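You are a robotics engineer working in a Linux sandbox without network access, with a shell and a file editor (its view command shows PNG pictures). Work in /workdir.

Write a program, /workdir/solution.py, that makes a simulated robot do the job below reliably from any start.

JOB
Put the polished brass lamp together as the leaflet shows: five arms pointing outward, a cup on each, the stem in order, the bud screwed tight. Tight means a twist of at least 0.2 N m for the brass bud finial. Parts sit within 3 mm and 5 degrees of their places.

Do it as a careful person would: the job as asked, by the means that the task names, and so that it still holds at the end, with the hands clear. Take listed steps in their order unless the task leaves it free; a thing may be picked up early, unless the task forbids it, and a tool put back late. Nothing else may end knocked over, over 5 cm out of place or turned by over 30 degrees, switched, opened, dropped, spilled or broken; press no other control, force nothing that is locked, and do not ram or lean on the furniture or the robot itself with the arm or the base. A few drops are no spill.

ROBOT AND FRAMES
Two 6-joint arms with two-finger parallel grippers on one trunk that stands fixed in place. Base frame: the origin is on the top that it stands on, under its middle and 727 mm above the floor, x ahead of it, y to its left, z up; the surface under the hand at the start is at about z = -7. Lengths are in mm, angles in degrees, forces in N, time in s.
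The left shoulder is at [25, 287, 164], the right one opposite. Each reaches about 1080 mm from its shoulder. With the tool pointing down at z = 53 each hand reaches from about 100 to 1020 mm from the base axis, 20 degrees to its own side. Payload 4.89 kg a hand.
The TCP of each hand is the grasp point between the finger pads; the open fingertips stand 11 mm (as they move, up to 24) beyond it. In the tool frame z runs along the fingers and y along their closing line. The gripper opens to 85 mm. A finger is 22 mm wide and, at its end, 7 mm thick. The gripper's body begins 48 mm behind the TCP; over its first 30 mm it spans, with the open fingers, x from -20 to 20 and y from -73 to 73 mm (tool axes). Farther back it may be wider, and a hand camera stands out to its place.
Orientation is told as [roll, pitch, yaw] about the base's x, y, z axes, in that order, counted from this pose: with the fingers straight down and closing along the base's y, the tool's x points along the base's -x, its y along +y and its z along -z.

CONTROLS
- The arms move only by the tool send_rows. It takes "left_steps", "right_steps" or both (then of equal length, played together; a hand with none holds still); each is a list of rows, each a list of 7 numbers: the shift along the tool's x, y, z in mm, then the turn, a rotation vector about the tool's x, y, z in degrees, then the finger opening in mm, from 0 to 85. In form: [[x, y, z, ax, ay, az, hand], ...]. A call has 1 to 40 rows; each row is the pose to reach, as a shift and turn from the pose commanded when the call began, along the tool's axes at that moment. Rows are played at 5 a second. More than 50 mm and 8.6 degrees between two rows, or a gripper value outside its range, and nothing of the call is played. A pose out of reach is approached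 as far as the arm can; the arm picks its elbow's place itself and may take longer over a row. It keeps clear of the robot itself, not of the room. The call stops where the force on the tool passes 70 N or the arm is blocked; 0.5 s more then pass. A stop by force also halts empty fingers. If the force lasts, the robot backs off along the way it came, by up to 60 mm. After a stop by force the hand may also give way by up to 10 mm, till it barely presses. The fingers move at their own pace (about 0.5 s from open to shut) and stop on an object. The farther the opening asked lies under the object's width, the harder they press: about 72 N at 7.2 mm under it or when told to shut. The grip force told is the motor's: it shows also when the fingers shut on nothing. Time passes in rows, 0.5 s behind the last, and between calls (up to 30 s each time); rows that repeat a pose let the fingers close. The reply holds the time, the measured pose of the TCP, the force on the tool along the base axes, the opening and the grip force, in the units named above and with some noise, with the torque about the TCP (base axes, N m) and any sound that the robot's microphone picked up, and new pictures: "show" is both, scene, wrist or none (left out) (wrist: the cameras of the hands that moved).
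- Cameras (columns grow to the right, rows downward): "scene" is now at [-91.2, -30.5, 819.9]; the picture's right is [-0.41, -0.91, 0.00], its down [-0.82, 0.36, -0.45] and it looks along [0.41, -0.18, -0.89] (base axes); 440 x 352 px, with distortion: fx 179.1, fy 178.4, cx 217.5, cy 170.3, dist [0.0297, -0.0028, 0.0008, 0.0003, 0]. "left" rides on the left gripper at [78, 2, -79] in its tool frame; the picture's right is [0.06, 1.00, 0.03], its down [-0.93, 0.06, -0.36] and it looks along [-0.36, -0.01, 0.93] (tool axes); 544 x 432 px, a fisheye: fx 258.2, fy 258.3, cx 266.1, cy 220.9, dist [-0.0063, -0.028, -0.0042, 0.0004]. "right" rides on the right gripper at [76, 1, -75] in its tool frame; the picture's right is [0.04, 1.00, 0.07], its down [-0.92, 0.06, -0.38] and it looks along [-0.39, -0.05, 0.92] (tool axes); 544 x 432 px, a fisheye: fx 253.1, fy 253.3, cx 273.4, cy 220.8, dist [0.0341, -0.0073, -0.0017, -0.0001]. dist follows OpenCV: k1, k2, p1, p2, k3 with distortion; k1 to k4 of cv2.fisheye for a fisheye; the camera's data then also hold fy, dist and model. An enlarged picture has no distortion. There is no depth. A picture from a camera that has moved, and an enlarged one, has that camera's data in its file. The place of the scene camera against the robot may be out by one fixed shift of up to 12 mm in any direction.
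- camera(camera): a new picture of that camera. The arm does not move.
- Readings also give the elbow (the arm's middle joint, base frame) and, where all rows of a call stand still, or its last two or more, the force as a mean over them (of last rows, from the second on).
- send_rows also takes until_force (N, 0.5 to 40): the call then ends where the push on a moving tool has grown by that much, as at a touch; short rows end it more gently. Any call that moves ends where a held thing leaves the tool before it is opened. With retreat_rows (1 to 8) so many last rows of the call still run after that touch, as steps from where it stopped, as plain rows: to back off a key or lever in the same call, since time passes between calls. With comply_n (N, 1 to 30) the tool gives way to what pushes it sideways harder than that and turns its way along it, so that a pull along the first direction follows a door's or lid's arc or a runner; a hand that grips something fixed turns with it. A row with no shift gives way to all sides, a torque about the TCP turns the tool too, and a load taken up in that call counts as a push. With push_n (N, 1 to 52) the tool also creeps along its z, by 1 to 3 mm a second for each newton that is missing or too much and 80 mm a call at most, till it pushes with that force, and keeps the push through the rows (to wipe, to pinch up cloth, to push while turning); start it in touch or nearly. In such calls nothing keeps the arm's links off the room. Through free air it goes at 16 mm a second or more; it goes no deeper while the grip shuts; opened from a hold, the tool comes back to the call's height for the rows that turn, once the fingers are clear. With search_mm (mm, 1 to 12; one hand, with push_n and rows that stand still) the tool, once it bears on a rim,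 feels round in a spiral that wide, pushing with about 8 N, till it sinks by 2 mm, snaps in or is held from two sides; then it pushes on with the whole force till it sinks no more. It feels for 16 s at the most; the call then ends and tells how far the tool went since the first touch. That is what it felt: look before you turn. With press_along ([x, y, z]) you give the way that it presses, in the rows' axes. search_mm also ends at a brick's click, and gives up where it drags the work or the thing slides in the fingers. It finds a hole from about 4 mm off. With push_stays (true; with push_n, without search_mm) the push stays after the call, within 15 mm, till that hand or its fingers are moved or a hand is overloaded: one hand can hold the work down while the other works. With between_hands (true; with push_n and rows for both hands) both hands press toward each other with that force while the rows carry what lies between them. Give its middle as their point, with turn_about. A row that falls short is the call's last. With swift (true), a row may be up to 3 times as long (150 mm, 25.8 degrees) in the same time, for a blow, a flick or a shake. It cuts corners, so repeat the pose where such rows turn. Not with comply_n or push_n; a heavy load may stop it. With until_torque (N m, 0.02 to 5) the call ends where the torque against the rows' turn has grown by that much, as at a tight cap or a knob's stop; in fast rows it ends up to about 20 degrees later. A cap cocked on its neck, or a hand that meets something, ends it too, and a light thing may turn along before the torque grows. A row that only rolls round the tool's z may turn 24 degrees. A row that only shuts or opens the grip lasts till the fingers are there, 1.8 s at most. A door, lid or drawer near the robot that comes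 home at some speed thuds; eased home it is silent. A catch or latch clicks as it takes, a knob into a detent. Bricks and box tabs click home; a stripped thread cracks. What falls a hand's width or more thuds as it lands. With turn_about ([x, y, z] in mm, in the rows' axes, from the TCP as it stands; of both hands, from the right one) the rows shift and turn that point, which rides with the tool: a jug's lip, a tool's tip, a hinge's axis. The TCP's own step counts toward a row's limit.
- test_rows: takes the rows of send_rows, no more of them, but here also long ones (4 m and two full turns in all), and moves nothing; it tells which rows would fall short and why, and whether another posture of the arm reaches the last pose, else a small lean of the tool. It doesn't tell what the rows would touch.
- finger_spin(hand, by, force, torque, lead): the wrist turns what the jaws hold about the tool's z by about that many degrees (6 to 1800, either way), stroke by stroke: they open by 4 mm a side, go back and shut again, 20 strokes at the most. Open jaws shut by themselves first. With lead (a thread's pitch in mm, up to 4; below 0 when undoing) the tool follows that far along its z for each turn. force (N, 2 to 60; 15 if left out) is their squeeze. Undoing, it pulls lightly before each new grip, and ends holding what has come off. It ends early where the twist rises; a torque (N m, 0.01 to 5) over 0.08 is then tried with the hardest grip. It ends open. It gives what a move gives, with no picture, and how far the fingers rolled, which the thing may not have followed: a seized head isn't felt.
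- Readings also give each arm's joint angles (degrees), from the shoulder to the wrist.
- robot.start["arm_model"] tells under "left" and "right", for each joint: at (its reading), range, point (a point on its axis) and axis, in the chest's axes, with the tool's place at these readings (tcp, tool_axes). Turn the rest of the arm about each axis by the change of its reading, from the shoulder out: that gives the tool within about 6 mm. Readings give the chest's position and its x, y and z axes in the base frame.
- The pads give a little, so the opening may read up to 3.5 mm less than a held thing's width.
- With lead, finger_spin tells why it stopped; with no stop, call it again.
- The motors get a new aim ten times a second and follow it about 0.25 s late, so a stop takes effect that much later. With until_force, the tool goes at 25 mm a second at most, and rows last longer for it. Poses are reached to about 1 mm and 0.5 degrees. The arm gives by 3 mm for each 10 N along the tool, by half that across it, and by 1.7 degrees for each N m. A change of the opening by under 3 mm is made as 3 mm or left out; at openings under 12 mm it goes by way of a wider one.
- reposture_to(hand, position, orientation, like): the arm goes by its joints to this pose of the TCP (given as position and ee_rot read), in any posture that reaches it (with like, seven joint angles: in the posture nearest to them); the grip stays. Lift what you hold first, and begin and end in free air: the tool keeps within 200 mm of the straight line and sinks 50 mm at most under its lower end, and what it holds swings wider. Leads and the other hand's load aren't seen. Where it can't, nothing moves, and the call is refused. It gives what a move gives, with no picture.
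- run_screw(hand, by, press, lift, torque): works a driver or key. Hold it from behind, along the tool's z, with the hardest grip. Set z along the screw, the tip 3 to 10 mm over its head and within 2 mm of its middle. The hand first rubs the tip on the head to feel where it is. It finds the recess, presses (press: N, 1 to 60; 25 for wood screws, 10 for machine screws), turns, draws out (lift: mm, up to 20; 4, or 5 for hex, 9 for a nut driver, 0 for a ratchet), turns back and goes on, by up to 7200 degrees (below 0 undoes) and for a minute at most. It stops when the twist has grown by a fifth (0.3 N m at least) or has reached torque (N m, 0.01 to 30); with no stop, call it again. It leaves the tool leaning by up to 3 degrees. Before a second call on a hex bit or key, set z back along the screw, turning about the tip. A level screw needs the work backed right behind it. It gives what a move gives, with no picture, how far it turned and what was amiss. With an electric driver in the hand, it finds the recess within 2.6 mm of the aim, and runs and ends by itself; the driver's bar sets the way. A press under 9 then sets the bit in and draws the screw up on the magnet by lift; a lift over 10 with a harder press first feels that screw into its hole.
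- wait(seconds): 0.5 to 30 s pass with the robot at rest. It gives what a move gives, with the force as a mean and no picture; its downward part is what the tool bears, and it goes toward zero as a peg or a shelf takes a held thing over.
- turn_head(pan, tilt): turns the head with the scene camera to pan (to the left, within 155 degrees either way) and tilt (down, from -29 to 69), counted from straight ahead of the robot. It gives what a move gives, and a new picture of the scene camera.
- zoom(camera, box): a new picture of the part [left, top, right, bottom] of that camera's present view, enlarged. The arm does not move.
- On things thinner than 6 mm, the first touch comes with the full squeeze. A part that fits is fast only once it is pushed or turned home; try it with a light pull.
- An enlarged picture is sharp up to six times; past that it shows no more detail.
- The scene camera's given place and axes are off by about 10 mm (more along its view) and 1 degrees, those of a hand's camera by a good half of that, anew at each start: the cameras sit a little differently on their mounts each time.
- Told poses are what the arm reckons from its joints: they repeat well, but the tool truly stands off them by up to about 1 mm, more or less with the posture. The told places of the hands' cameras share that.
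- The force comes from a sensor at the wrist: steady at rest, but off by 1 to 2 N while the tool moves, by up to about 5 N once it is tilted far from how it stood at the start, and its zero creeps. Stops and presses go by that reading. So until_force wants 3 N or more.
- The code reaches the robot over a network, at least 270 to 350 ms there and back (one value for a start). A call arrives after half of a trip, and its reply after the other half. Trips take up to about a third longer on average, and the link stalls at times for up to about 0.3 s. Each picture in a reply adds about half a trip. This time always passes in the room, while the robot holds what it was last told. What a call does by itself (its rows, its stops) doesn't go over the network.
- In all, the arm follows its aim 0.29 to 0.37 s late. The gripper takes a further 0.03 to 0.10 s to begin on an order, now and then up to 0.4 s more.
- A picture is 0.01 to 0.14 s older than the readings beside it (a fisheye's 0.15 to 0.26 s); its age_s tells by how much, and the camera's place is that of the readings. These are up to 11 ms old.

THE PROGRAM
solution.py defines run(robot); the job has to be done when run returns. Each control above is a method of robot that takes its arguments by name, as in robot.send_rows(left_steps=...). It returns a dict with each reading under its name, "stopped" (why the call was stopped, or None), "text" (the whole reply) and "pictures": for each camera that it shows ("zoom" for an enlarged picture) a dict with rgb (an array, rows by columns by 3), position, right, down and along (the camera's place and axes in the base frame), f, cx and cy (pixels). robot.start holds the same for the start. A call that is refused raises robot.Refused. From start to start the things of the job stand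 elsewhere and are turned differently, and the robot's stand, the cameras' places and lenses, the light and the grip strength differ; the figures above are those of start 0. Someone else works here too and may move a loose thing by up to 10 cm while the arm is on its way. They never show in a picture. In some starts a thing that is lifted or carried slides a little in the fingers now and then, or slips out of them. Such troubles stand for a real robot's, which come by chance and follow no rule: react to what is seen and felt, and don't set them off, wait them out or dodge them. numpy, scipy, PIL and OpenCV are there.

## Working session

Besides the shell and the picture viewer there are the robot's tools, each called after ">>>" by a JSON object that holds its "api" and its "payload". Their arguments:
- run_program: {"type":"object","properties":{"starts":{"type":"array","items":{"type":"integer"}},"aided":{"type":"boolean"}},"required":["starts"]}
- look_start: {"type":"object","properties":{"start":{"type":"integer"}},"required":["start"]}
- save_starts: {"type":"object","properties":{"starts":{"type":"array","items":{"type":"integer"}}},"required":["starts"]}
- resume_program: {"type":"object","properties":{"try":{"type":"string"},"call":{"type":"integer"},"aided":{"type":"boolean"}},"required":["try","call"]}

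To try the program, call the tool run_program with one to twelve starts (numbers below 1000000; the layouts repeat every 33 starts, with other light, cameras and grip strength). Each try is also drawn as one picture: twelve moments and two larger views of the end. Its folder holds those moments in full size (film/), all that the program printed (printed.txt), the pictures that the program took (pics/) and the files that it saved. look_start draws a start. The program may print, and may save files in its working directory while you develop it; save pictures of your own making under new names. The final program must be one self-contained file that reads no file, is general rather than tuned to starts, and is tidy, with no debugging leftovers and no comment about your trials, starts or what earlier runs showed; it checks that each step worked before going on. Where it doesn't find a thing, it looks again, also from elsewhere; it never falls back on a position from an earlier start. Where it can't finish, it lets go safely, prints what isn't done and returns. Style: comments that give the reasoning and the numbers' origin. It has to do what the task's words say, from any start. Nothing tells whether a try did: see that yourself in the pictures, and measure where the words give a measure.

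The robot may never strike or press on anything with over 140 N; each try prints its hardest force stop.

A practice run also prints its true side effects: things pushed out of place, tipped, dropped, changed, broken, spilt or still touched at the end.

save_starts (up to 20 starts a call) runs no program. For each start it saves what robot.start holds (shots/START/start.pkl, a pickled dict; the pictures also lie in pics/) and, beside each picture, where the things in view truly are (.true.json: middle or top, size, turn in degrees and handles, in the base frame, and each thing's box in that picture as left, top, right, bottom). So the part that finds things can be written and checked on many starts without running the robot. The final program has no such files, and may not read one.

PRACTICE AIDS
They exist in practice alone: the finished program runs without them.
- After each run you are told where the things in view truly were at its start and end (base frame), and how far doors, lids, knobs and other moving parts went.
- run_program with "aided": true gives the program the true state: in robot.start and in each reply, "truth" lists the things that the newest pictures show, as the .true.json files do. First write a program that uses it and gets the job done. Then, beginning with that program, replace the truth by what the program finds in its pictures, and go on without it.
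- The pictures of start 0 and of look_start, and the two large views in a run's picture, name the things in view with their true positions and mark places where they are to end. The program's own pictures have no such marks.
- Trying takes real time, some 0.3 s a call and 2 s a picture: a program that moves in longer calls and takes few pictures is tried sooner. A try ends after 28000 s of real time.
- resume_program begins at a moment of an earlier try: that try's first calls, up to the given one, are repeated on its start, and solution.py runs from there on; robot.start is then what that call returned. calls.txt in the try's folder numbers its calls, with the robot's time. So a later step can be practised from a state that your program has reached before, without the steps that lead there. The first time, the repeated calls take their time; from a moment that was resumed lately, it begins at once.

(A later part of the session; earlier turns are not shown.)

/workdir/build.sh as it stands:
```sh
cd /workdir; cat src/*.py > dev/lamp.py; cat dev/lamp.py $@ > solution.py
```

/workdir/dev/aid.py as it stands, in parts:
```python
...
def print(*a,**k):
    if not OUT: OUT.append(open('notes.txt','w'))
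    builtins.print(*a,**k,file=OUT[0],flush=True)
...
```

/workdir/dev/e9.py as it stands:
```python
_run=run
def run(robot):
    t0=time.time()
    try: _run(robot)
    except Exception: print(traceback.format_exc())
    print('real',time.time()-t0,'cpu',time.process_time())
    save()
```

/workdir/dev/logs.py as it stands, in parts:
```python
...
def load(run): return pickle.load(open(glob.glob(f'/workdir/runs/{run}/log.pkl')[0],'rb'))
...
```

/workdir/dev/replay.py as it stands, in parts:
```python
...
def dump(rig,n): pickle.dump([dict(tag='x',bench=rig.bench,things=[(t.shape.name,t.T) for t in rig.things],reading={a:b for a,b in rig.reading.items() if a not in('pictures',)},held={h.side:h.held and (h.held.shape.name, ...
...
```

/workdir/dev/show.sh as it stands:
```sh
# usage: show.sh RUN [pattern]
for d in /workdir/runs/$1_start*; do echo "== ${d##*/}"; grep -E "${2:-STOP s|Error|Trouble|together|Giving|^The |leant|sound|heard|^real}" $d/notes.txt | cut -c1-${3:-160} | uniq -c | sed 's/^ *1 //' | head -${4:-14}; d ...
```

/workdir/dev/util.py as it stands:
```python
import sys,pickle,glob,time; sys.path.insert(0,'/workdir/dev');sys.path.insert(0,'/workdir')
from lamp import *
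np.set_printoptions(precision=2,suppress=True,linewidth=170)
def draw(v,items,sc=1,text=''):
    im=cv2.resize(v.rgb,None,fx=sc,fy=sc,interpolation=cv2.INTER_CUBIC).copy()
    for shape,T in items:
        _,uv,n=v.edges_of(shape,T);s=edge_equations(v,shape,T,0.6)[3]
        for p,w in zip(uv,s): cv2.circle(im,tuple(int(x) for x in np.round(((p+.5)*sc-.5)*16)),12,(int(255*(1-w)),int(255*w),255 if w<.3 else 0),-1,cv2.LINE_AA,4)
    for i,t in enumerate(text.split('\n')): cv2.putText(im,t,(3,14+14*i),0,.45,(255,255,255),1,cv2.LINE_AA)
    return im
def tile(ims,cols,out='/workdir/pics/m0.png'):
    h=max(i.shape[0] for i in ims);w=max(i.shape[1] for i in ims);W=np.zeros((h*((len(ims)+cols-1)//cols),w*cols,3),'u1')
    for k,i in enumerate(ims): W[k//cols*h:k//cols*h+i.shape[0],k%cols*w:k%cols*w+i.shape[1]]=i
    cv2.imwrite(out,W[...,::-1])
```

```bash
cd /workdir && cat runs/026_start63/notes.txt | cut -c1-220; tail -12 runs/026_start63/calls.txt; sed -n 160,166p runs/021_start63/notes.txt | cut -c1-200
```

```text
0 896s spin sunk=3.6 off=[-0.20 0.00] rolled=900 gap=[43.70]
1 961s spin sunk=9.8 off=[-0.10 -0.10] rolled=900 gap=[43.70]
   STOP finger_spin the twist at the wrist XXX asked for
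2 1000s spin sunk=10.2 off=[0.00 0.10] rolled=361 gap=[42.80]
3 1006s twist stopped=None M=[-0.14 0.04 -0.54] F=[-0.40 1.10 -0.30]
4 1070s spin sunk=7.4 off=[0.20 0.00] rolled=-701 gap=[44.10]
5 1148s spin sunk=5.3 off=[-0.10 -0.10] rolled=-900 gap=[44.10]
6 1214s spin sunk=1.2 off=[0.10 0.10] rolled=-720 gap=[43.70]
   STOP finger_spin it has come off its thread and is still held
7 1234s spin sunk=-0.9 off=[0.30 0.50] rolled=-180 gap=[29.20]
8 1237s held best=bud [224.3 -138.6 292.8 t0.3 h-168.6] moved=[0.24 -0.19 0.07] turn=[-0.11 0.57 -0.00] share=0.0426 gap=[29.20]
9 1243s peck height=-3.57 entry=5.8 offset=[0.00 0.00 0.00] F=[1.90 3.20 0.20] at=[0.55 0.83]
360 1071.3 s send_rows
361 1147.6 s finger_spin
362 1149.0 s send_rows
363 1214.2 s finger_spin
364 1215.7 s send_rows
365 1233.5 s finger_spin
366 1234.8 s send_rows
367 1237.0 s send_rows
368 1237.3 s zoom
369 1239.4 s send_rows
370 1242.0 s send_rows
371 1243.3 s send_rows
158 814s gripped gap=29.2 F=[-0.10 1.30 -0.50] off=[-0.10 0.26 -0.38]
159 822s held best=bud [223.8 -140.4 305.7 t0.4 h13.4] moved=[-0.08 0.00 0.58] turn=[0.06 -0.31 -0.00] share=0.763 gap=[29.20]
160 822s lamp best=foot [224.0 -139.5 0.5 t0.0 h-36.9] moved=[0.72 0.12 -0.01] share=0.831 n=266
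161 828s peck height=0.0259 entry=5.8 offset=[0.00 0.00 0.00] F=[-1.40 -1.10 9.40] at=[-0.29 -0.05]
162 895s spin sunk=3.2 text=['fingers rolled: 900.0', 'strokes: 7']
163 966s spin sunk=3.6 text=['fingers rolled: 900.0', 'strokes: 7']
   STOP finger_spin the twist at the wrist rose to the torque asked for
```

```bash
cd /workdir && sh build.sh dev/aid.py dev/e9.py && rm -rf pics/src_027 && cp -r src pics/src_027
```

```text
(no output)
```

>>> {"api": "run_program", "payload": {"starts": [41,43,45,46,48,50,51,52,56,57,58,60], "aided": true}}

```text
start 41: the program ran to its end; ended at 1157 s after 423 calls; force stops 0; side effects: none; picture: runs/027_start41/film.png
truly, at the start (base frame, mm): branch lamp foot middle [357.0, -38.0, 137.0], turned -174.0 degrees; brass lamp arm middle [195.0, 92.0, 41.0], turned 102.0 degrees; brass lamp arm middle [250.0, 103.0, 41.0], turned 102.0 degrees; brass lamp arm middle [305.0, 114.0, 41.0], turned 102.0 degrees; brass lamp arm middle [359.0, 126.0, 41.0], turned 102.0 degrees; brass lamp arm middle [414.0, 137.0, 41.0], turned 102.0 degrees; small oil cup middle [48.0, 203.0, 8.0], turned -95.0 degrees; small oil cup middle [417.0, -175.0, 17.0], turned -38.0 degrees; small oil cup middle [355.0, 280.0, 17.0], turned -60.0 degrees; small oil cup middle [368.0, 206.0, 17.0], turned -33.0 degrees; small oil cup middle [199.0, 0.0, 17.0], turned 91.0 degrees; brass bell piece middle [311.0, -439.0, 17.0], turned -16.0 degrees; brass ball piece middle [210.0, 231.0, 18.0], turned 21.0 degrees; brass column middle [343.0, -368.0, 30.0], turned 104.0 degrees; large oil bowl middle [233.0, -275.0, 21.0], turned 157.0 degrees; brass collar middle [409.0, -495.0, 12.0], turned 124.0 degrees
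truly, at the end (base frame, mm): branch lamp foot middle [357.0, -38.0, 137.0], turned -174.0 degrees; brass lamp arm middle [349.0, 31.0, 105.0], turned 96.0 degrees; brass lamp arm middle [420.0, -10.0, 105.0], turned 24.0 degrees; brass lamp arm middle [403.0, -90.0, 105.0], turned -48.0 degrees; brass lamp arm middle [323.0, -99.0, 105.0], turned -120.0 degrees; brass lamp arm middle [289.0, -24.0, 105.0], turned 168.0 degrees; small oil cup middle [345.0, 66.0, 132.0], turned 108.0 degrees; small oil cup middle [427.0, -116.0, 132.0], turned -36.0 degrees; small oil cup middle [253.0, -18.0, 132.0], turned -71.0 degrees; small oil cup middle [453.0, 5.0, 132.0], turned -57.0 degrees; small oil cup middle [305.0, -130.0, 132.0], turned 23.0 degrees; brass bell piece middle [357.0, -38.0, 115.0], turned -75.0 degrees; brass ball piece middle [357.0, -38.0, 142.0], turned 175.0 degrees; brass column middle [357.0, -38.0, 182.0], turned 159.0 degrees; large oil bowl middle [357.0, -38.0, 224.0], turned 170.0 degrees; brass collar middle [357.0, -38.0, 249.0], turned -174.0 degrees

start 43: the program ran to its end; ended at 1539 s after 567 calls; force stops 0; side effects: none; picture: runs/027_start43/film.png
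truly, at the start (base frame, mm): branch lamp foot middle [314.0, -47.0, 135.0], turned 161.0 degrees; brass lamp arm middle [190.0, 146.0, 39.0], turned 92.0 degrees; brass lamp arm middle [246.0, 148.0, 38.0], turned 92.0 degrees; brass lamp arm middle [302.0, 151.0, 38.0], turned 92.0 degrees; brass lamp arm middle [358.0, 153.0, 38.0], turned 92.0 degrees; brass lamp arm middle [414.0, 155.0, 38.0], turned 92.0 degrees; small oil cup middle [42.0, 227.0, 5.0], turned -58.0 degrees; small oil cup middle [227.0, 321.0, 14.0], turned -75.0 degrees; small oil cup middle [299.0, 283.0, 14.0], turned -145.0 degrees; small oil cup middle [206.0, -474.0, 14.0], turned 147.0 degrees; small oil cup middle [413.0, 236.0, 14.0], turned -79.0 degrees; brass bell piece middle [428.0, -155.0, 14.0], turned -7.0 degrees; brass ball piece middle [178.0, 14.0, 15.0], turned -79.0 degrees; brass column middle [396.0, -464.0, 27.0], turned 115.0 degrees; large oil bowl middle [466.0, -337.0, 18.0], turned -74.0 degrees; brass collar middle [322.0, -500.0, 5.0], turned 134.0 degrees
truly, at the end (base frame, mm): branch lamp foot middle [314.0, -47.0, 135.0], turned 161.0 degrees; brass lamp arm middle [336.0, 18.0, 103.0], turned 71.0 degrees; brass lamp arm middle [383.0, -48.0, 103.0], turned -1.0 degrees; brass lamp arm middle [334.0, -114.0, 103.0], turned -73.0 degrees; brass lamp arm middle [257.0, -87.0, 103.0], turned -145.0 degrees; brass lamp arm middle [258.0, -5.0, 103.0], turned 143.0 degrees; small oil cup middle [229.0, 16.0, 130.0], turned -76.0 degrees; small oil cup middle [419.0, -49.0, 130.0], turned -27.0 degrees; small oil cup middle [227.0, -107.0, 130.0], turned -131.0 degrees; small oil cup middle [348.0, 53.0, 130.0], turned 127.0 degrees; small oil cup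 middle [345.0, -148.0, 130.0], turned -103.0 degrees; brass bell piece middle [314.0, -47.0, 112.0], turned -6.0 degrees; brass ball piece middle [313.0, -47.0, 139.0], turned 139.0 degrees; brass column middle [313.0, -47.0, 179.0], turned 156.0 degrees; large oil bowl middle [314.0, -47.0, 222.0], turned -16.0 degrees; brass collar middle [313.0, -47.0, 247.0], turned -91.0 degrees

start 45: the program ran to its end; ended at 1227 s after 448 calls; force stops 0; side effects: none; picture: runs/027_start45/film.png
truly, at the start (base frame, mm): branch lamp foot middle [214.0, -69.0, 140.0], turned -117.0 degrees; brass lamp arm middle [267.0, 163.0, 44.0], turned 82.0 degrees; brass lamp arm middle [323.0, 156.0, 44.0], turned 82.0 degrees; brass lamp arm middle [378.0, 148.0, 44.0], turned 82.0 degrees; brass lamp arm middle [434.0, 140.0, 44.0], turned 82.0 degrees; brass lamp arm middle [489.0, 132.0, 44.0], turned 82.0 degrees; small oil cup middle [295.0, 283.0, 20.0], turned 149.0 degrees; small oil cup middle [359.0, 280.0, 20.0], turned 99.0 degrees; small oil cup middle [303.0, 66.0, 20.0], turned 138.0 degrees; small oil cup middle [483.0, -81.0, 20.0], turned -127.0 degrees; small oil cup middle [420.0, 308.0, 20.0], turned 109.0 degrees; brass bell piece middle [120.0, -296.0, 11.0], turned 4.0 degrees; brass ball piece middle [527.0, 272.0, 21.0], turned 168.0 degrees; brass column middle [276.0, -281.0, 33.0], turned -4.0 degrees; large oil bowl middle [389.0, -309.0, 24.0], turned 57.0 degrees; brass collar middle [370.0, 37.0, 15.0], turned 123.0 degrees
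truly, at the end (base frame, mm): branch lamp foot middle [215.0, -69.0, 140.0], turned -117.0 degrees; brass lamp arm middle [247.0, -131.0, 109.0], turned -63.0 degrees; brass lamp arm middle [166.0, -118.0, 108.0], turned -135.0 degrees; brass lamp arm middle [284.0, -58.0, 109.0], turned 9.0 degrees; brass lamp arm middle [154.0, -37.0, 109.0], turned 153.0 degrees; brass lamp arm middle [227.0, 0.0, 109.0], turned 81.0 degrees; small oil cup middle [233.0, 35.0, 135.0], turned 99.0 degrees; small oil cup middle [122.0, -20.0, 135.0], turned 92.0 degrees; small oil cup middle [140.0, -143.0, 135.0], turned 152.0 degrees; small oil cup middle [263.0, -163.0, 135.0], turned -70.0 degrees; small oil cup middle [320.0, -52.0, 135.0], turned 78.0 degrees; brass bell piece middle [216.0, -69.0, 118.0], turned -129.0 degrees; brass ball piece middle [216.0, -69.0, 145.0], turned -64.0 degrees; brass column middle [216.0, -69.0, 185.0], turned -114.0 degrees; large oil bowl middle [216.0, -69.0, 228.0], turned 106.0 degrees; brass collar middle [216.0, -69.0, 253.0], turned 101.0 degrees

start 46: the program did not end by itself; ended at 127 s after 57 calls; force stops 0; side effects: lamp arm1 is still touched; picture: runs/027_start46/film.png
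truly, at the start (base frame, mm): branch lamp foot middle [289.0, 57.0, 134.0], turned 9.0 degrees; brass lamp arm middle [256.0, 317.0, 39.0], turned 82.0 degrees; brass lamp arm middle [311.0, 309.0, 39.0], turned 82.0 degrees; brass lamp arm middle [367.0, 301.0, 39.0], turned 82.0 degrees; brass lamp arm middle [422.0, 293.0, 39.0], turned 82.0 degrees; brass lamp arm middle [477.0, 285.0, 39.0], turned 82.0 degrees; small oil cup middle [209.0, 439.0, 7.0], turned -77.0 degrees; small oil cup middle [429.0, 414.0, 14.0], turned -93.0 degrees; small oil cup middle [414.0, 457.0, 14.0], turned -173.0 degrees; small oil cup middle [309.0, 208.0, 14.0], turned 83.0 degrees; small oil cup middle [481.0, 47.0, 14.0], turned -179.0 degrees; brass bell piece middle [159.0, -297.0, 14.0], turned -174.0 degrees; brass ball piece middle [488.0, 393.0, 15.0], turned -56.0 degrees; brass column middle [260.0, -248.0, 27.0], turned 82.0 degrees; large oil bowl middle [416.0, -218.0, 18.0], turned 10.0 degrees; brass collar middle [329.0, -97.0, 9.0], turned -149.0 degrees
truly, at the end (base frame, mm): branch lamp foot middle [289.0, 57.0, 134.0], turned 9.0 degrees; brass lamp arm middle [256.0, 317.0, 38.0], turned 82.0 degrees; brass lamp arm middle [311.0, 309.0, 114.0], turned 82.0 degrees; brass lamp arm middle [367.0, 301.0, 38.0], turned 82.0 degrees; brass lamp arm middle [422.0, 293.0, 38.0], turned 82.0 degrees; brass lamp arm middle [477.0, 285.0, 38.0], turned 82.0 degrees; small oil cup middle [209.0, 439.0, 7.0], turned -77.0 degrees; small oil cup middle [429.0, 414.0, 14.0], turned -93.0 degrees; small oil cup middle [414.0, 457.0, 14.0], turned -173.0 degrees; small oil cup middle [309.0, 208.0, 14.0], turned 83.0 degrees; small oil cup middle [481.0, 47.0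, 14.0], turned -179.0 degrees; brass bell piece middle [159.0, -297.0, 14.0], turned -174.0 degrees; brass ball piece middle [488.0, 393.0, 15.0], turned -56.0 degrees; brass column middle [260.0, -248.0, 27.0], turned 82.0 degrees; large oil bowl middle [416.0, -218.0, 18.0], turned 10.0 degrees; brass collar middle [329.0, -97.0, 9.0], turned -149.0 degrees

start 48: the program ran to its end; ended at 1252 s after 429 calls; force stops 0; side effects: none; picture: runs/027_start48/film.png
truly, at the start (base frame, mm): branch lamp foot middle [299.0, -200.0, 139.0], turned -106.0 degrees; brass lamp arm middle [211.0, 83.0, 44.0], turned 89.0 degrees; brass lamp arm middle [267.0, 81.0, 44.0], turned 89.0 degrees; brass lamp arm middle [323.0, 80.0, 44.0], turned 89.0 degrees; brass lamp arm middle [379.0, 79.0, 44.0], turned 89.0 degrees; brass lamp arm middle [435.0, 77.0, 44.0], turned 89.0 degrees; small oil cup middle [187.0, 167.0, 19.0], turned -108.0 degrees; small oil cup middle [269.0, 241.0, 19.0], turned -160.0 degrees; small oil cup middle [439.0, 173.0, 19.0], turned 105.0 degrees; small oil cup middle [286.0, -36.0, 19.0], turned 129.0 degrees; small oil cup middle [244.0, -532.0, 19.0], turned -106.0 degrees; brass bell piece middle [441.0, -356.0, 19.0], turned -133.0 degrees; brass ball piece middle [363.0, 216.0, 20.0], turned 119.0 degrees; brass column middle [171.0, -358.0, 32.0], turned 39.0 degrees; large oil bowl middle [307.0, -405.0, 23.0], turned -31.0 degrees; brass collar middle [428.0, -470.0, 14.0], turned -26.0 degrees
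truly, at the end (base frame, mm): branch lamp foot middle [299.0, -200.0, 139.0], turned -106.0 degrees; brass lamp arm middle [365.0, -176.0, 108.0], turned 20.0 degrees; brass lamp arm middle [343.0, -255.0, 108.0], turned -52.0 degrees; brass lamp arm middle [261.0, -258.0, 108.0], turned -124.0 degrees; brass lamp arm middle [232.0, -182.0, 108.0], turned 164.0 degrees; brass lamp arm middle [296.0, -131.0, 108.0], turned 92.0 degrees; small oil cup middle [365.0, -283.0, 134.0], turned -110.0 degrees; small oil cup middle [398.0, -163.0, 134.0], turned 161.0 degrees; small oil cup middle [241.0, -289.0, 134.0], turned -116.0 degrees; small oil cup middle [198.0, -172.0, 134.0], turned 103.0 degrees; small oil cup middle [295.0, -95.0, 134.0], turned 16.0 degrees; brass bell piece middle [300.0, -200.0, 117.0], turned -100.0 degrees; brass ball piece middle [300.0, -200.0, 144.0], turned -90.0 degrees; brass column middle [300.0, -201.0, 184.0], turned 123.0 degrees; large oil bowl middle [300.0, -200.0, 227.0], turned 10.0 degrees; brass collar middle [300.0, -200.0, 252.0], turned 24.0 degrees

start 50: the program ran to its end; ended at 1159 s after 416 calls; force stops 0; side effects: none; picture: runs/027_start50/film.png
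truly, at the start (base frame, mm): branch lamp foot middle [212.0, -35.0, 140.0], turned 3.0 degrees; brass lamp arm middle [181.0, 148.0, 44.0], turned 93.0 degrees; brass lamp arm middle [237.0, 151.0, 44.0], turned 93.0 degrees; brass lamp arm middle [293.0, 154.0, 44.0], turned 93.0 degrees; brass lamp arm middle [349.0, 157.0, 44.0], turned 93.0 degrees; brass lamp arm middle [405.0, 160.0, 44.0], turned 93.0 degrees; small oil cup middle [106.0, 243.0, 13.0], turned -16.0 degrees; small oil cup middle [230.0, 361.0, 13.0], turned -58.0 degrees; small oil cup middle [438.0, -58.0, 19.0], turned -73.0 degrees; small oil cup middle [342.0, 255.0, 19.0], turned 33.0 degrees; small oil cup middle [416.0, 306.0, 19.0], turned 50.0 degrees; brass bell piece middle [183.0, -531.0, 10.0], turned -81.0 degrees; brass ball piece middle [319.0, 334.0, 20.0], turned -40.0 degrees; brass column middle [122.0, -217.0, 12.0], turned 93.0 degrees; large oil bowl middle [379.0, -457.0, 23.0], turned 12.0 degrees; brass collar middle [276.0, -366.0, 14.0], turned 158.0 degrees
truly, at the end (base frame, mm): branch lamp foot middle [213.0, -35.0, 140.0], turned 3.0 degrees; brass lamp arm middle [216.0, -105.0, 108.0], turned -87.0 degrees; brass lamp arm middle [148.0, -61.0, 108.0], turned -159.0 degrees; brass lamp arm middle [280.0, -54.0, 108.0], turned -15.0 degrees; brass lamp arm middle [169.0, 18.0, 108.0], turned 129.0 degrees; brass lamp arm middle [251.0, 23.0, 108.0], turned 57.0 degrees; small oil cup middle [146.0, 46.0, 134.0], turned 116.0 degrees; small oil cup middle [270.0, 54.0, 134.0], turned -35.0 degrees; small oil cup middle [219.0, -141.0, 134.0], turned -9.0 degrees; small oil cup middle [315.0, -63.0, 134.0], turned 48.0 degrees; small oil cup middle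 [114.0, -73.0, 134.0], turned 91.0 degrees; brass bell piece middle [213.0, -35.0, 117.0], turned -131.0 degrees; brass ball piece middle [213.0, -36.0, 144.0], turned 57.0 degrees; large oil bowl middle [213.0, -36.0, 227.0], turned 68.0 degrees; brass collar middle [213.0, -36.0, 252.0], turned 177.0 degrees; brass bud finial middle [213.0, -35.0, 292.0], turned -157.0 degrees

start 51: the program ran to its end; ended at 6017 s after 1574 calls; force stops 0; side effects: none; picture: runs/027_start51/film.png
truly, at the start (base frame, mm): branch lamp foot middle [313.0, -112.0, 140.0], turned -13.0 degrees; brass lamp arm middle [218.0, 161.0, 44.0], turned 87.0 degrees; brass lamp arm middle [274.0, 158.0, 44.0], turned 87.0 degrees; brass lamp arm middle [330.0, 155.0, 44.0], turned 87.0 degrees; brass lamp arm middle [386.0, 152.0, 44.0], turned 87.0 degrees; brass lamp arm middle [441.0, 148.0, 44.0], turned 87.0 degrees; small oil cup middle [212.0, 289.0, 20.0], turned 101.0 degrees; small oil cup middle [438.0, -84.0, 20.0], turned -55.0 degrees; small oil cup middle [323.0, 269.0, 20.0], turned -100.0 degrees; small oil cup middle [362.0, 327.0, 20.0], turned 90.0 degrees; small oil cup middle [179.0, -314.0, 20.0], turned 21.0 degrees; brass bell piece middle [454.0, 308.0, 20.0], turned 45.0 degrees; brass ball piece middle [281.0, 66.0, 21.0], turned 18.0 degrees; brass column middle [164.0, -256.0, 33.0], turned 114.0 degrees; large oil bowl middle [327.0, -410.0, 24.0], turned 146.0 degrees; brass collar middle [337.0, 35.0, 15.0], turned -91.0 degrees
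truly, at the end (base frame, mm): branch lamp foot middle [313.0, -112.0, 140.0], turned -13.0 degrees; brass lamp arm middle [244.0, -118.0, 108.0], turned -175.0 degrees; brass lamp arm middle [275.0, 146.0, 37.0], turned 93.0 degrees; brass lamp arm middle [298.0, -180.0, 108.0], turned -103.0 degrees; brass lamp arm middle [373.0, -147.0, 108.0], turned -31.0 degrees; brass lamp arm middle [366.0, -66.0, 108.0], turned 41.0 degrees; small oil cup middle [212.0, 289.0, 20.0], turned 101.0 degrees; small oil cup middle [438.0, -84.0, 20.0], turned -55.0 degrees; small oil cup middle [323.0, 269.0, 20.0], turned -100.0 degrees; small oil cup middle [362.0, 327.0, 20.0], turned 90.0 degrees; small oil cup middle [179.0, -314.0, 20.0], turned 21.0 degrees; brass bell piece middle [454.0, 308.0, 20.0], turned 45.0 degrees; brass ball piece middle [281.0, 66.0, 21.0], turned 18.0 degrees; brass column middle [164.0, -256.0, 33.0], turned 114.0 degrees; large oil bowl middle [327.0, -410.0, 24.0], turned 146.0 degrees; brass collar middle [337.0, 35.0, 15.0], turned -91.0 degrees

start 52: the program did not end by itself; ended at 24 s after 14 calls; force stops 0; side effects: none; picture: runs/027_start52/film.png
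truly, at the start (base frame, mm): branch lamp foot middle [336.0, -97.0, 140.0], turned 89.0 degrees; brass lamp arm middle [205.0, 111.0, 44.0], turned 98.0 degrees; brass lamp arm middle [260.0, 120.0, 44.0], turned 98.0 degrees; brass lamp arm middle [315.0, 128.0, 44.0], turned 98.0 degrees; brass lamp arm middle [371.0, 136.0, 44.0], turned 98.0 degrees; brass lamp arm middle [426.0, 144.0, 44.0], turned 98.0 degrees; small oil cup middle [154.0, 305.0, 13.0], turned 119.0 degrees; small oil cup middle [300.0, 287.0, 20.0], turned -96.0 degrees; small oil cup middle [396.0, 376.0, 11.0], turned -1.0 degrees; small oil cup middle [197.0, 25.0, 20.0], turned -38.0 degrees; small oil cup middle [423.0, 46.0, 20.0], turned -170.0 degrees; brass bell piece middle [225.0, -387.0, 16.0], turned 125.0 degrees; brass ball piece middle [411.0, 249.0, 21.0], turned -3.0 degrees; brass column middle [376.0, -345.0, 33.0], turned 116.0 degrees; large oil bowl middle [520.0, -451.0, 24.0], turned -123.0 degrees; brass collar middle [206.0, -234.0, 10.0], turned 168.0 degrees
truly, at the end (base frame, mm): branch lamp foot middle [336.0, -97.0, 140.0], turned 89.0 degrees; brass lamp arm middle [205.0, 111.0, 44.0], turned 98.0 degrees; brass lamp arm middle [260.0, 120.0, 44.0], turned 98.0 degrees; brass lamp arm middle [315.0, 128.0, 44.0], turned 98.0 degrees; brass lamp arm middle [371.0, 136.0, 44.0], turned 98.0 degrees; brass lamp arm middle [426.0, 144.0, 44.0], turned 98.0 degrees; small oil cup middle [154.0, 305.0, 13.0], turned 119.0 degrees; small oil cup middle [300.0, 287.0, 20.0], turned -96.0 degrees; small oil cup middle [396.0, 376.0, 11.0], turned -1.0 degrees; small oil cup middle [197.0, 25.0, 20.0], turned -38.0 degrees; small oil cup middle [423.0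, 46.0, 20.0], turned -170.0 degrees; brass bell piece middle [225.0, -387.0, 16.0], turned 125.0 degrees; brass ball piece middle [411.0, 249.0, 21.0], turned -3.0 degrees; brass column middle [376.0, -345.0, 33.0], turned 116.0 degrees; large oil bowl middle [520.0, -451.0, 24.0], turned -123.0 degrees; brass collar middle [206.0, -234.0, 10.0], turned 168.0 degrees

start 56: the program ran to its end; ended at 1325 s after 505 calls; force stops 0; side effects: none; picture: runs/027_start56/film.png
truly, at the start (base frame, mm): branch lamp foot middle [293.0, 82.0, 141.0], turned 175.0 degrees; brass lamp arm middle [239.0, 322.0, 45.0], turned 82.0 degrees; brass lamp arm middle [294.0, 314.0, 45.0], turned 82.0 degrees; brass lamp arm middle [349.0, 307.0, 45.0], turned 82.0 degrees; brass lamp arm middle [405.0, 299.0, 45.0], turned 82.0 degrees; brass lamp arm middle [460.0, 291.0, 45.0], turned 82.0 degrees; small oil cup middle [167.0, -305.0, 21.0], turned -23.0 degrees; small oil cup middle [358.0, 423.0, 21.0], turned 120.0 degrees; small oil cup middle [250.0, 467.0, 21.0], turned -139.0 degrees; small oil cup middle [168.0, 268.0, 14.0], turned 149.0 degrees; small oil cup middle [348.0, 184.0, 21.0], turned 47.0 degrees; brass bell piece middle [478.0, 369.0, 21.0], turned 20.0 degrees; brass ball piece middle [527.0, -71.0, 13.0], turned -164.0 degrees; brass column middle [158.0, -115.0, 34.0], turned 114.0 degrees; large oil bowl middle [415.0, -217.0, 25.0], turned -127.0 degrees; brass collar middle [327.0, -307.0, 16.0], turned -159.0 degrees
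truly, at the end (base frame, mm): branch lamp foot middle [293.0, 83.0, 141.0], turned 175.0 degrees; brass lamp arm middle [299.0, 152.0, 110.0], turned 85.0 degrees; brass lamp arm middle [329.0, 23.0, 110.0], turned -59.0 degrees; brass lamp arm middle [247.0, 30.0, 109.0], turned -131.0 degrees; brass lamp arm middle [229.0, 110.0, 109.0], turned 157.0 degrees; brass lamp arm middle [360.0, 98.0, 110.0], turned 13.0 degrees; small oil cup middle [347.0, -8.0, 136.0], turned -31.0 degrees; small oil cup middle [196.0, 124.0, 136.0], turned 8.0 degrees; small oil cup middle [395.0, 106.0, 136.0], turned -56.0 degrees; small oil cup middle [302.0, 188.0, 136.0], turned -137.0 degrees; small oil cup middle [223.0, 3.0, 136.0], turned 117.0 degrees; brass bell piece middle [293.0, 83.0, 119.0], turned -32.0 degrees; brass ball piece middle [293.0, 83.0, 146.0], turned -32.0 degrees; brass column middle [292.0, 83.0, 186.0], turned 147.0 degrees; large oil bowl middle [292.0, 83.0, 229.0], turned -114.0 degrees; brass collar middle [293.0, 83.0, 254.0], turned -136.0 degrees

start 57: the program ran to its end; ended at 1074 s after 385 calls; force stops 0; side effects: none; picture: runs/027_start57/film.png
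truly, at the start (base frame, mm): branch lamp foot middle [211.0, -56.0, 141.0], turned -105.0 degrees; brass lamp arm middle [216.0, 110.0, 44.0], turned 94.0 degrees; brass lamp arm middle [272.0, 113.0, 44.0], turned 94.0 degrees; brass lamp arm middle [328.0, 117.0, 44.0], turned 94.0 degrees; brass lamp arm middle [384.0, 121.0, 44.0], turned 94.0 degrees; brass lamp arm middle [440.0, 124.0, 44.0], turned 94.0 degrees; small oil cup middle [71.0, 198.0, 11.0], turned 124.0 degrees; small oil cup middle [451.0, 250.0, 20.0], turned 171.0 degrees; small oil cup middle [421.0, -172.0, 20.0], turned -8.0 degrees; small oil cup middle [321.0, 14.0, 20.0], turned 69.0 degrees; small oil cup middle [350.0, 211.0, 20.0], turned -132.0 degrees; brass bell piece middle [198.0, -377.0, 17.0], turned -105.0 degrees; brass ball piece middle [252.0, 292.0, 21.0], turned -42.0 degrees; brass column middle [212.0, -221.0, 33.0], turned 132.0 degrees; large oil bowl middle [372.0, -487.0, 24.0], turned -37.0 degrees; brass collar middle [481.0, -396.0, 15.0], turned 60.0 degrees
truly, at the end (base frame, mm): branch lamp foot middle [210.0, -56.0, 141.0], turned -105.0 degrees; brass lamp arm middle [254.0, -110.0, 109.0], turned -51.0 degrees; brass lamp arm middle [173.0, -115.0, 109.0], turned -123.0 degrees; brass lamp arm middle [275.0, -31.0, 109.0], turned 21.0 degrees; brass lamp arm middle [143.0, -38.0, 109.0], turned 165.0 degrees; brass lamp arm middle [207.0, 13.0, 109.0], turned 93.0 degrees; small oil cup middle [109.0, -29.0, 136.0], turned 89.0 degrees; small oil cup middle [153.0, -145.0, 136.0], turned -132.0 degrees; small oil cup middle [277.0, -138.0, 136.0], turned -19.0 degrees; small oil cup middle [205.0, 49.0, 136.0], turned 33.0 degrees; small oil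 cup middle [309.0, -19.0, 136.0], turned -141.0 degrees; brass bell piece middle [210.0, -56.0, 118.0], turned -53.0 degrees; brass ball piece middle [211.0, -56.0, 145.0], turned 84.0 degrees; brass column middle [211.0, -56.0, 185.0], turned 177.0 degrees; large oil bowl middle [211.0, -56.0, 228.0], turned 54.0 degrees; brass collar middle [211.0, -56.0, 253.0], turned 141.0 degrees

start 58: the program ran to its end; ended at 1167 s after 422 calls; force stops 0; side effects: none; picture: runs/027_start58/film.png
truly, at the start (base frame, mm): branch lamp foot middle [337.0, -51.0, 141.0], turned 3.0 degrees; brass lamp arm middle [171.0, 108.0, 45.0], turned 101.0 degrees; brass lamp arm middle [226.0, 119.0, 45.0], turned 101.0 degrees; brass lamp arm middle [281.0, 130.0, 45.0], turned 101.0 degrees; brass lamp arm middle [336.0, 140.0, 45.0], turned 101.0 degrees; brass lamp arm middle [391.0, 151.0, 45.0], turned 101.0 degrees; small oil cup middle [39.0, 211.0, 12.0], turned 145.0 degrees; small oil cup middle [355.0, 312.0, 21.0], turned -123.0 degrees; small oil cup middle [287.0, 216.0, 21.0], turned -71.0 degrees; small oil cup middle [327.0, -453.0, 21.0], turned -159.0 degrees; small oil cup middle [388.0, 245.0, 21.0], turned -56.0 degrees; brass bell piece middle [222.0, 299.0, 21.0], turned 132.0 degrees; brass ball piece middle [526.0, -51.0, 13.0], turned -18.0 degrees; brass column middle [251.0, -305.0, 34.0], turned -106.0 degrees; large oil bowl middle [403.0, -416.0, 25.0], turned -102.0 degrees; brass collar middle [328.0, -370.0, 16.0], turned 177.0 degrees
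truly, at the end (base frame, mm): branch lamp foot middle [338.0, -51.0, 141.0], turned 3.0 degrees; brass lamp arm middle [294.0, 3.0, 109.0], turned 129.0 degrees; brass lamp arm middle [273.0, -76.0, 109.0], turned -159.0 degrees; brass lamp arm middle [341.0, -121.0, 109.0], turned -87.0 degrees; brass lamp arm middle [405.0, -70.0, 109.0], turned -15.0 degrees; brass lamp arm middle [376.0, 7.0, 109.0], turned 57.0 degrees; small oil cup middle [343.0, -156.0, 136.0], turned -166.0 degrees; small oil cup middle [396.0, 37.0, 136.0], turned -116.0 degrees; small oil cup middle [272.0, 31.0, 136.0], turned -112.0 degrees; small oil cup middle [439.0, -79.0, 136.0], turned -34.0 degrees; small oil cup middle [239.0, -89.0, 136.0], turned -4.0 degrees; brass bell piece middle [338.0, -52.0, 119.0], turned -126.0 degrees; brass ball piece middle [338.0, -51.0, 146.0], turned 91.0 degrees; brass column middle [338.0, -51.0, 186.0], turned 31.0 degrees; large oil bowl middle [337.0, -51.0, 229.0], turned -42.0 degrees; brass collar middle [337.0, -51.0, 254.0], turned -128.0 degrees

start 60: the program ran to its end; ended at 1131 s after 395 calls; force stops 0; side effects: none; picture: runs/027_start60/film.png
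truly, at the start (base frame, mm): branch lamp foot middle [347.0, -36.0, 138.0], turned -102.0 degrees; brass lamp arm middle [219.0, 164.0, 41.0], turned 95.0 degrees; brass lamp arm middle [275.0, 169.0, 41.0], turned 95.0 degrees; brass lamp arm middle [331.0, 174.0, 41.0], turned 95.0 degrees; brass lamp arm middle [387.0, 178.0, 41.0], turned 95.0 degrees; brass lamp arm middle [442.0, 183.0, 41.0], turned 95.0 degrees; small oil cup middle [65.0, 246.0, 8.0], turned -8.0 degrees; small oil cup middle [487.0, -193.0, 17.0], turned 82.0 degrees; small oil cup middle [268.0, 255.0, 17.0], turned -36.0 degrees; small oil cup middle [336.0, 331.0, 17.0], turned -173.0 degrees; small oil cup middle [433.0, 280.0, 17.0], turned 82.0 degrees; brass bell piece middle [260.0, -301.0, 17.0], turned -95.0 degrees; brass ball piece middle [357.0, 268.0, 18.0], turned 92.0 degrees; brass column middle [364.0, -282.0, 30.0], turned -7.0 degrees; large oil bowl middle [437.0, -391.0, 21.0], turned -54.0 degrees; brass collar middle [244.0, 28.0, 12.0], turned 99.0 degrees
truly, at the end (base frame, mm): branch lamp foot middle [347.0, -36.0, 138.0], turned -102.0 degrees; brass lamp arm middle [411.0, -8.0, 106.0], turned 24.0 degrees; brass lamp arm middle [393.0, -88.0, 106.0], turned -48.0 degrees; brass lamp arm middle [311.0, -96.0, 106.0], turned -120.0 degrees; brass lamp arm middle [279.0, -21.0, 106.0], turned 168.0 degrees; brass lamp arm middle [340.0, 33.0, 106.0], turned 96.0 degrees; small oil cup middle [336.0, 68.0, 133.0], turned -162.0 degrees; small oil cup middle [294.0, -127.0, 133.0], turned 86.0 degrees; small oil cup middle [444.0, 6.0, 133.0], turned 138.0 degrees; small oil cup middle [244.0, -14.0, 133.0], turned -156.0 degrees; small oil cup middle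 [417.0, -115.0, 133.0], turned -16.0 degrees; brass bell piece middle [347.0, -36.0, 115.0], turned 141.0 degrees; brass ball piece middle [347.0, -36.0, 142.0], turned 96.0 degrees; brass column middle [347.0, -36.0, 182.0], turned 25.0 degrees; large oil bowl middle [347.0, -36.0, 225.0], turned -1.0 degrees; brass collar middle [347.0, -37.0, 250.0], turned 153.0 degrees
```

```bash
cd /workdir; for s in 46 52; do ls runs/027_start$s; tail -5 runs/027_start$s/printed.txt; tail -3 runs/027_start$s/notes.txt | cut -c1-200; tail -2 runs/027_start$s/calls.txt; done; dmesg 2>/dev/null | tail -5; cat /sys/fs/cgroup/memory.events /sys/fs/cgroup/memory.max /sys/fs/cgroup/memory.peak 2>/dev/null; free -m; sh dev/show.sh 027
```

```text
calls.txt
film
film.png
notes.txt
pics
printed.txt
solution.py
41 95s pick side=left part=arm T=[308.2 280.1 63.8 t155.1 h82.2] out=[0.00 0.00 75.00] cost=298 pitch=-24
42 115s again best=arm [305.8 269.5 35.2 t2.7 h81.8] moved=[-0.83 -1.12 0.00] share=0.65 in_view=0.97
43 122s gripped gap=12.1 F=[1.30 -1.20 0.50] off=[0.36 -0.33 0.35]
56 122.5 s send_rows
57 126.6 s send_rows
calls.txt
film
film.png
notes.txt
pics
printed.txt
solution.py
4 24s foot T=[331.8 -101.1 9.0 t0.0 h0.0] share=0.885
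5 24s calibrated side=right T=[335.4 -98.3 6.3 t0.0 h-0.9] mount=[-2.2 -1.3 1.7 t0.3 h-0.6] share=0.785
6 24s bench T=[315.0 125.0 6.3 t0.0 h8.5] braid=0.709
13 23.6 s send_rows
14 23.9 s zoom
               total        used        free      shared  buff/cache   available
Mem:            3984         389        3071          13         758        3595
Swap:              0           0           0
== 027_start41
Trouble: the fingers shut to 0 mm, which is not the bell's width.
The lamp is together.
real 1642.5703604221344 cpu 108.576931741
== 027_start43
      2 Trouble: the arm cannot be put there as it is held.
Trouble: the arm does not go down to its seat.
      2 Trouble: the arm cannot be put there as it is held.
Trouble: the fingers shut to 0 mm, which is not the bell's width.
The lamp is together.
real 2239.404327392578 cpu 175.160962333
== 027_start45
The lamp is together.
real 1952.2933650016785 cpu 121.979070591
== 027_start46
== 027_start48
      2 Trouble: the right arm fell short.
The lamp is together.
real 1863.234521150589 cpu 178.845970577
== 027_start50
   STOP send_rows stopped in row 7 (right hand): the held thing left the tool; the commanded pose is now the measured one
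Trouble: the arm slipped out of the fingers.
The lamp is together.
real 1638.4334604740143 cpu 110.025999903
== 027_start51
   STOP send_rows stopped in row 12 (right hand): the held thing left the tool; the commanded pose is now the measured one
Trouble: the arm slipped out of the fingers.
     14 Trouble: no loose arm can be found.
Giving up, as it failed too often. Not put on: arm, bell, ball, column, bowl, collar, bud, cup, cup, cup, cup, cup.
real 9141.715975999832 cpu 4506.729662527
== 027_start52
== 027_start56
Trouble: the fingers shut to 0 mm, which is not the cup's width.
The lamp is together.
real 1875.0258111953735 cpu 123.559192016
== 027_start57
The lamp is together.
real 1557.4936323165894 cpu 119.111587945
== 027_start58
The lamp is together.
real 1669.6520462036133 cpu 117.084212206
== 027_start60
   STOP send_rows stopped in row 6 (right hand): the held thing left the tool; the commanded pose is now the measured one
Trouble: the bell slipped out of the fingers.
The lamp is together.
real 1664.8482460975647 cpu 134.722562023
```

View /workdir/runs/027_start51/film.png

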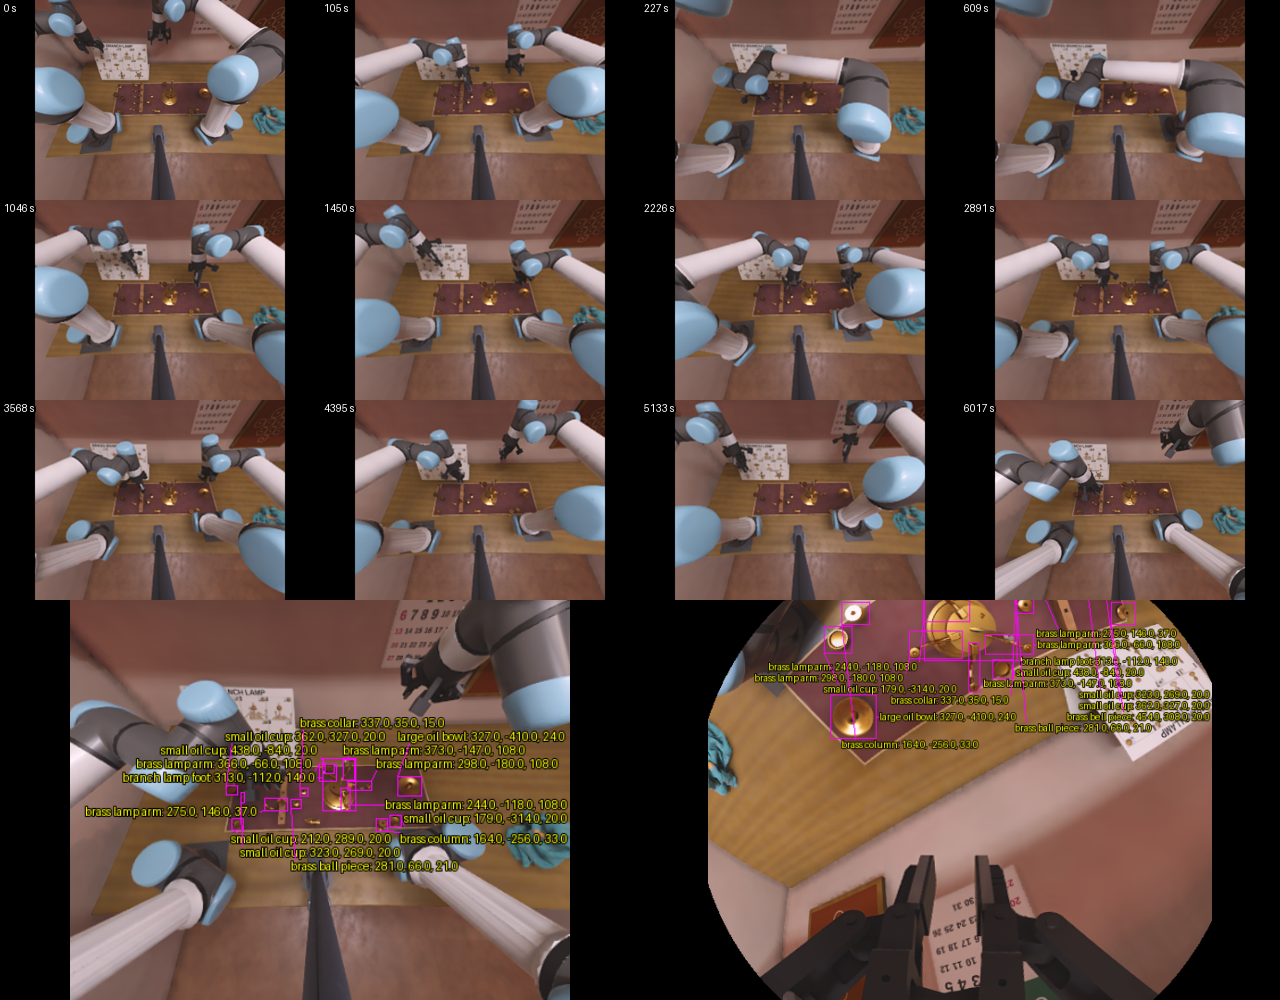

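```bash
cd /workdir && cat dev/logs.py dev/t14.py; ls -la runs/027_start51/log.pkl; python3 - <<'E'
import pickle
L=pickle.load(open('/workdir/runs/027_start51/log.pkl','rb'))
print(len(L))
pickle.dump(L[:420],open('/workdir/runs/027_start51/log.pkl','wb'))
t=L[74]['truth']
t=t['things'] if isinstance(t,dict) else t
print([x for x in t if 'arm' in x['name']][:3])
E
python3 dev/t14.py 027_start51 68 74 79 88 97 104
```

```text
from util import *
import lamp
SH={s.name:s for s in (FOOT,BRANCH,CUP,BELL,BALL,COLUMN,BOWL,COLLAR,BUD)}
KIND={'branch lamp foot':FOOT,'brass lamp arm':BRANCH,'small oil cup':CUP,'brass bell piece':BELL,'brass ball piece':BALL,'brass column':COLUMN,'large oil bowl':BOWL,'brass collar':COLLAR,'brass bud finial':BUD}
NOTES=[]
lamp.note=lambda tag,view=None,**k:NOTES.append(dict(tag=tag,**k))
def load(run): return pickle.load(open(glob.glob(f'/workdir/runs/{run}/log.pkl')[0],'rb'))
class FakeRig:
    def __init__(s,e):
        s.reading=e['reading'];s.bench=e['bench'];s.room=furniture(s.bench);s.things=[Thing(SH[n],T) for n,T in e['things'] if n in SH];s.hands=[]
        for side in HANDS:
            h=Hand.__new__(Hand);h.rig,h.side=s,side;hd=e['held'][side];h.held=hd and Thing(SH[hd[0]],hd[1],grip=GRIPS[SH[hd[0]]]);h.opening=float(h.read('finger_gap'));s.hands.append(h)
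        s.hands[0].other,s.hands[1].other=s.hands[::-1]
def scene(e,but=lambda t:False):
    rig=FakeRig(e);pic={**e['pic'],'rgb':cv2.imdecode(e['pic']['rgb'],1)}
    h=min(rig.hands,key=lambda h:norm(h.T[:3,3]-pic['position']))
    B=[t for t in rig.things+rig.room[1:3] if not but(t)]+[h.gripper(False),h.body(count=4),h.other.gripper(),h.other.body(count=4),TRUNK,*PEDESTALS.values()]
    return rig,h,View(pic,e['mount'],B)
def truths(e):
    t=e['truth'] or []
    return [x for x in (t['things'] if isinstance(t,dict) else t) if x['name'] in KIND]
from logs import *
L=load(sys.argv[1]);ims=[]
for i in map(int,sys.argv[2:]):
    e=L[i];sh={'spot':FOOT,'foot':FOOT,'branch':BRANCH}.get(e['tag']);items=[]
    if sh: items=[(sh,e['T'])]
    if 'best' in e: items=[(SH[e['best'][0]],e['best'][1])]
    rig,h,v=scene(e,lambda t:any(t.shape is s and norm(t.T[:3,3]-T[:3,3])<25 for s,T in items))
    ims.append(draw(v,items,text=f"{i} {e['tag']} {items[0][0].name if items else ''} {e.get('share',0):.2f}"))
tile(ims,min(len(ims),3 if len(ims)<10 else 4))
-rw-r--r-- 1 agent agent 427814698 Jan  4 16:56 runs/027_start51/log.pkl
1964
[{'name': 'brass lamp arm', 'centre': [218.0, 161.0, 44.0], 'size': [88.0, 18.0, 48.0], 'yaw': 87.0, 'tilt': 4, 'foot_top_z': [17.0, 71.0]}, {'name': 'brass lamp arm', 'centre': [275.0, 146.0, 37.0], 'size': [88.0, 18.0, 48.0], 'yaw': 93.0, 'tilt': 39, 'foot_top_z': [-10.0, 84.0]}, {'name': 'brass lamp arm', 'centre': [298.0, -180.0, 108.0], 'size': [88.0, 18.0, 48.0], 'yaw': -103.0, 'tilt': 2, 'foot_top_z': [83.0, 134.0]}]
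```

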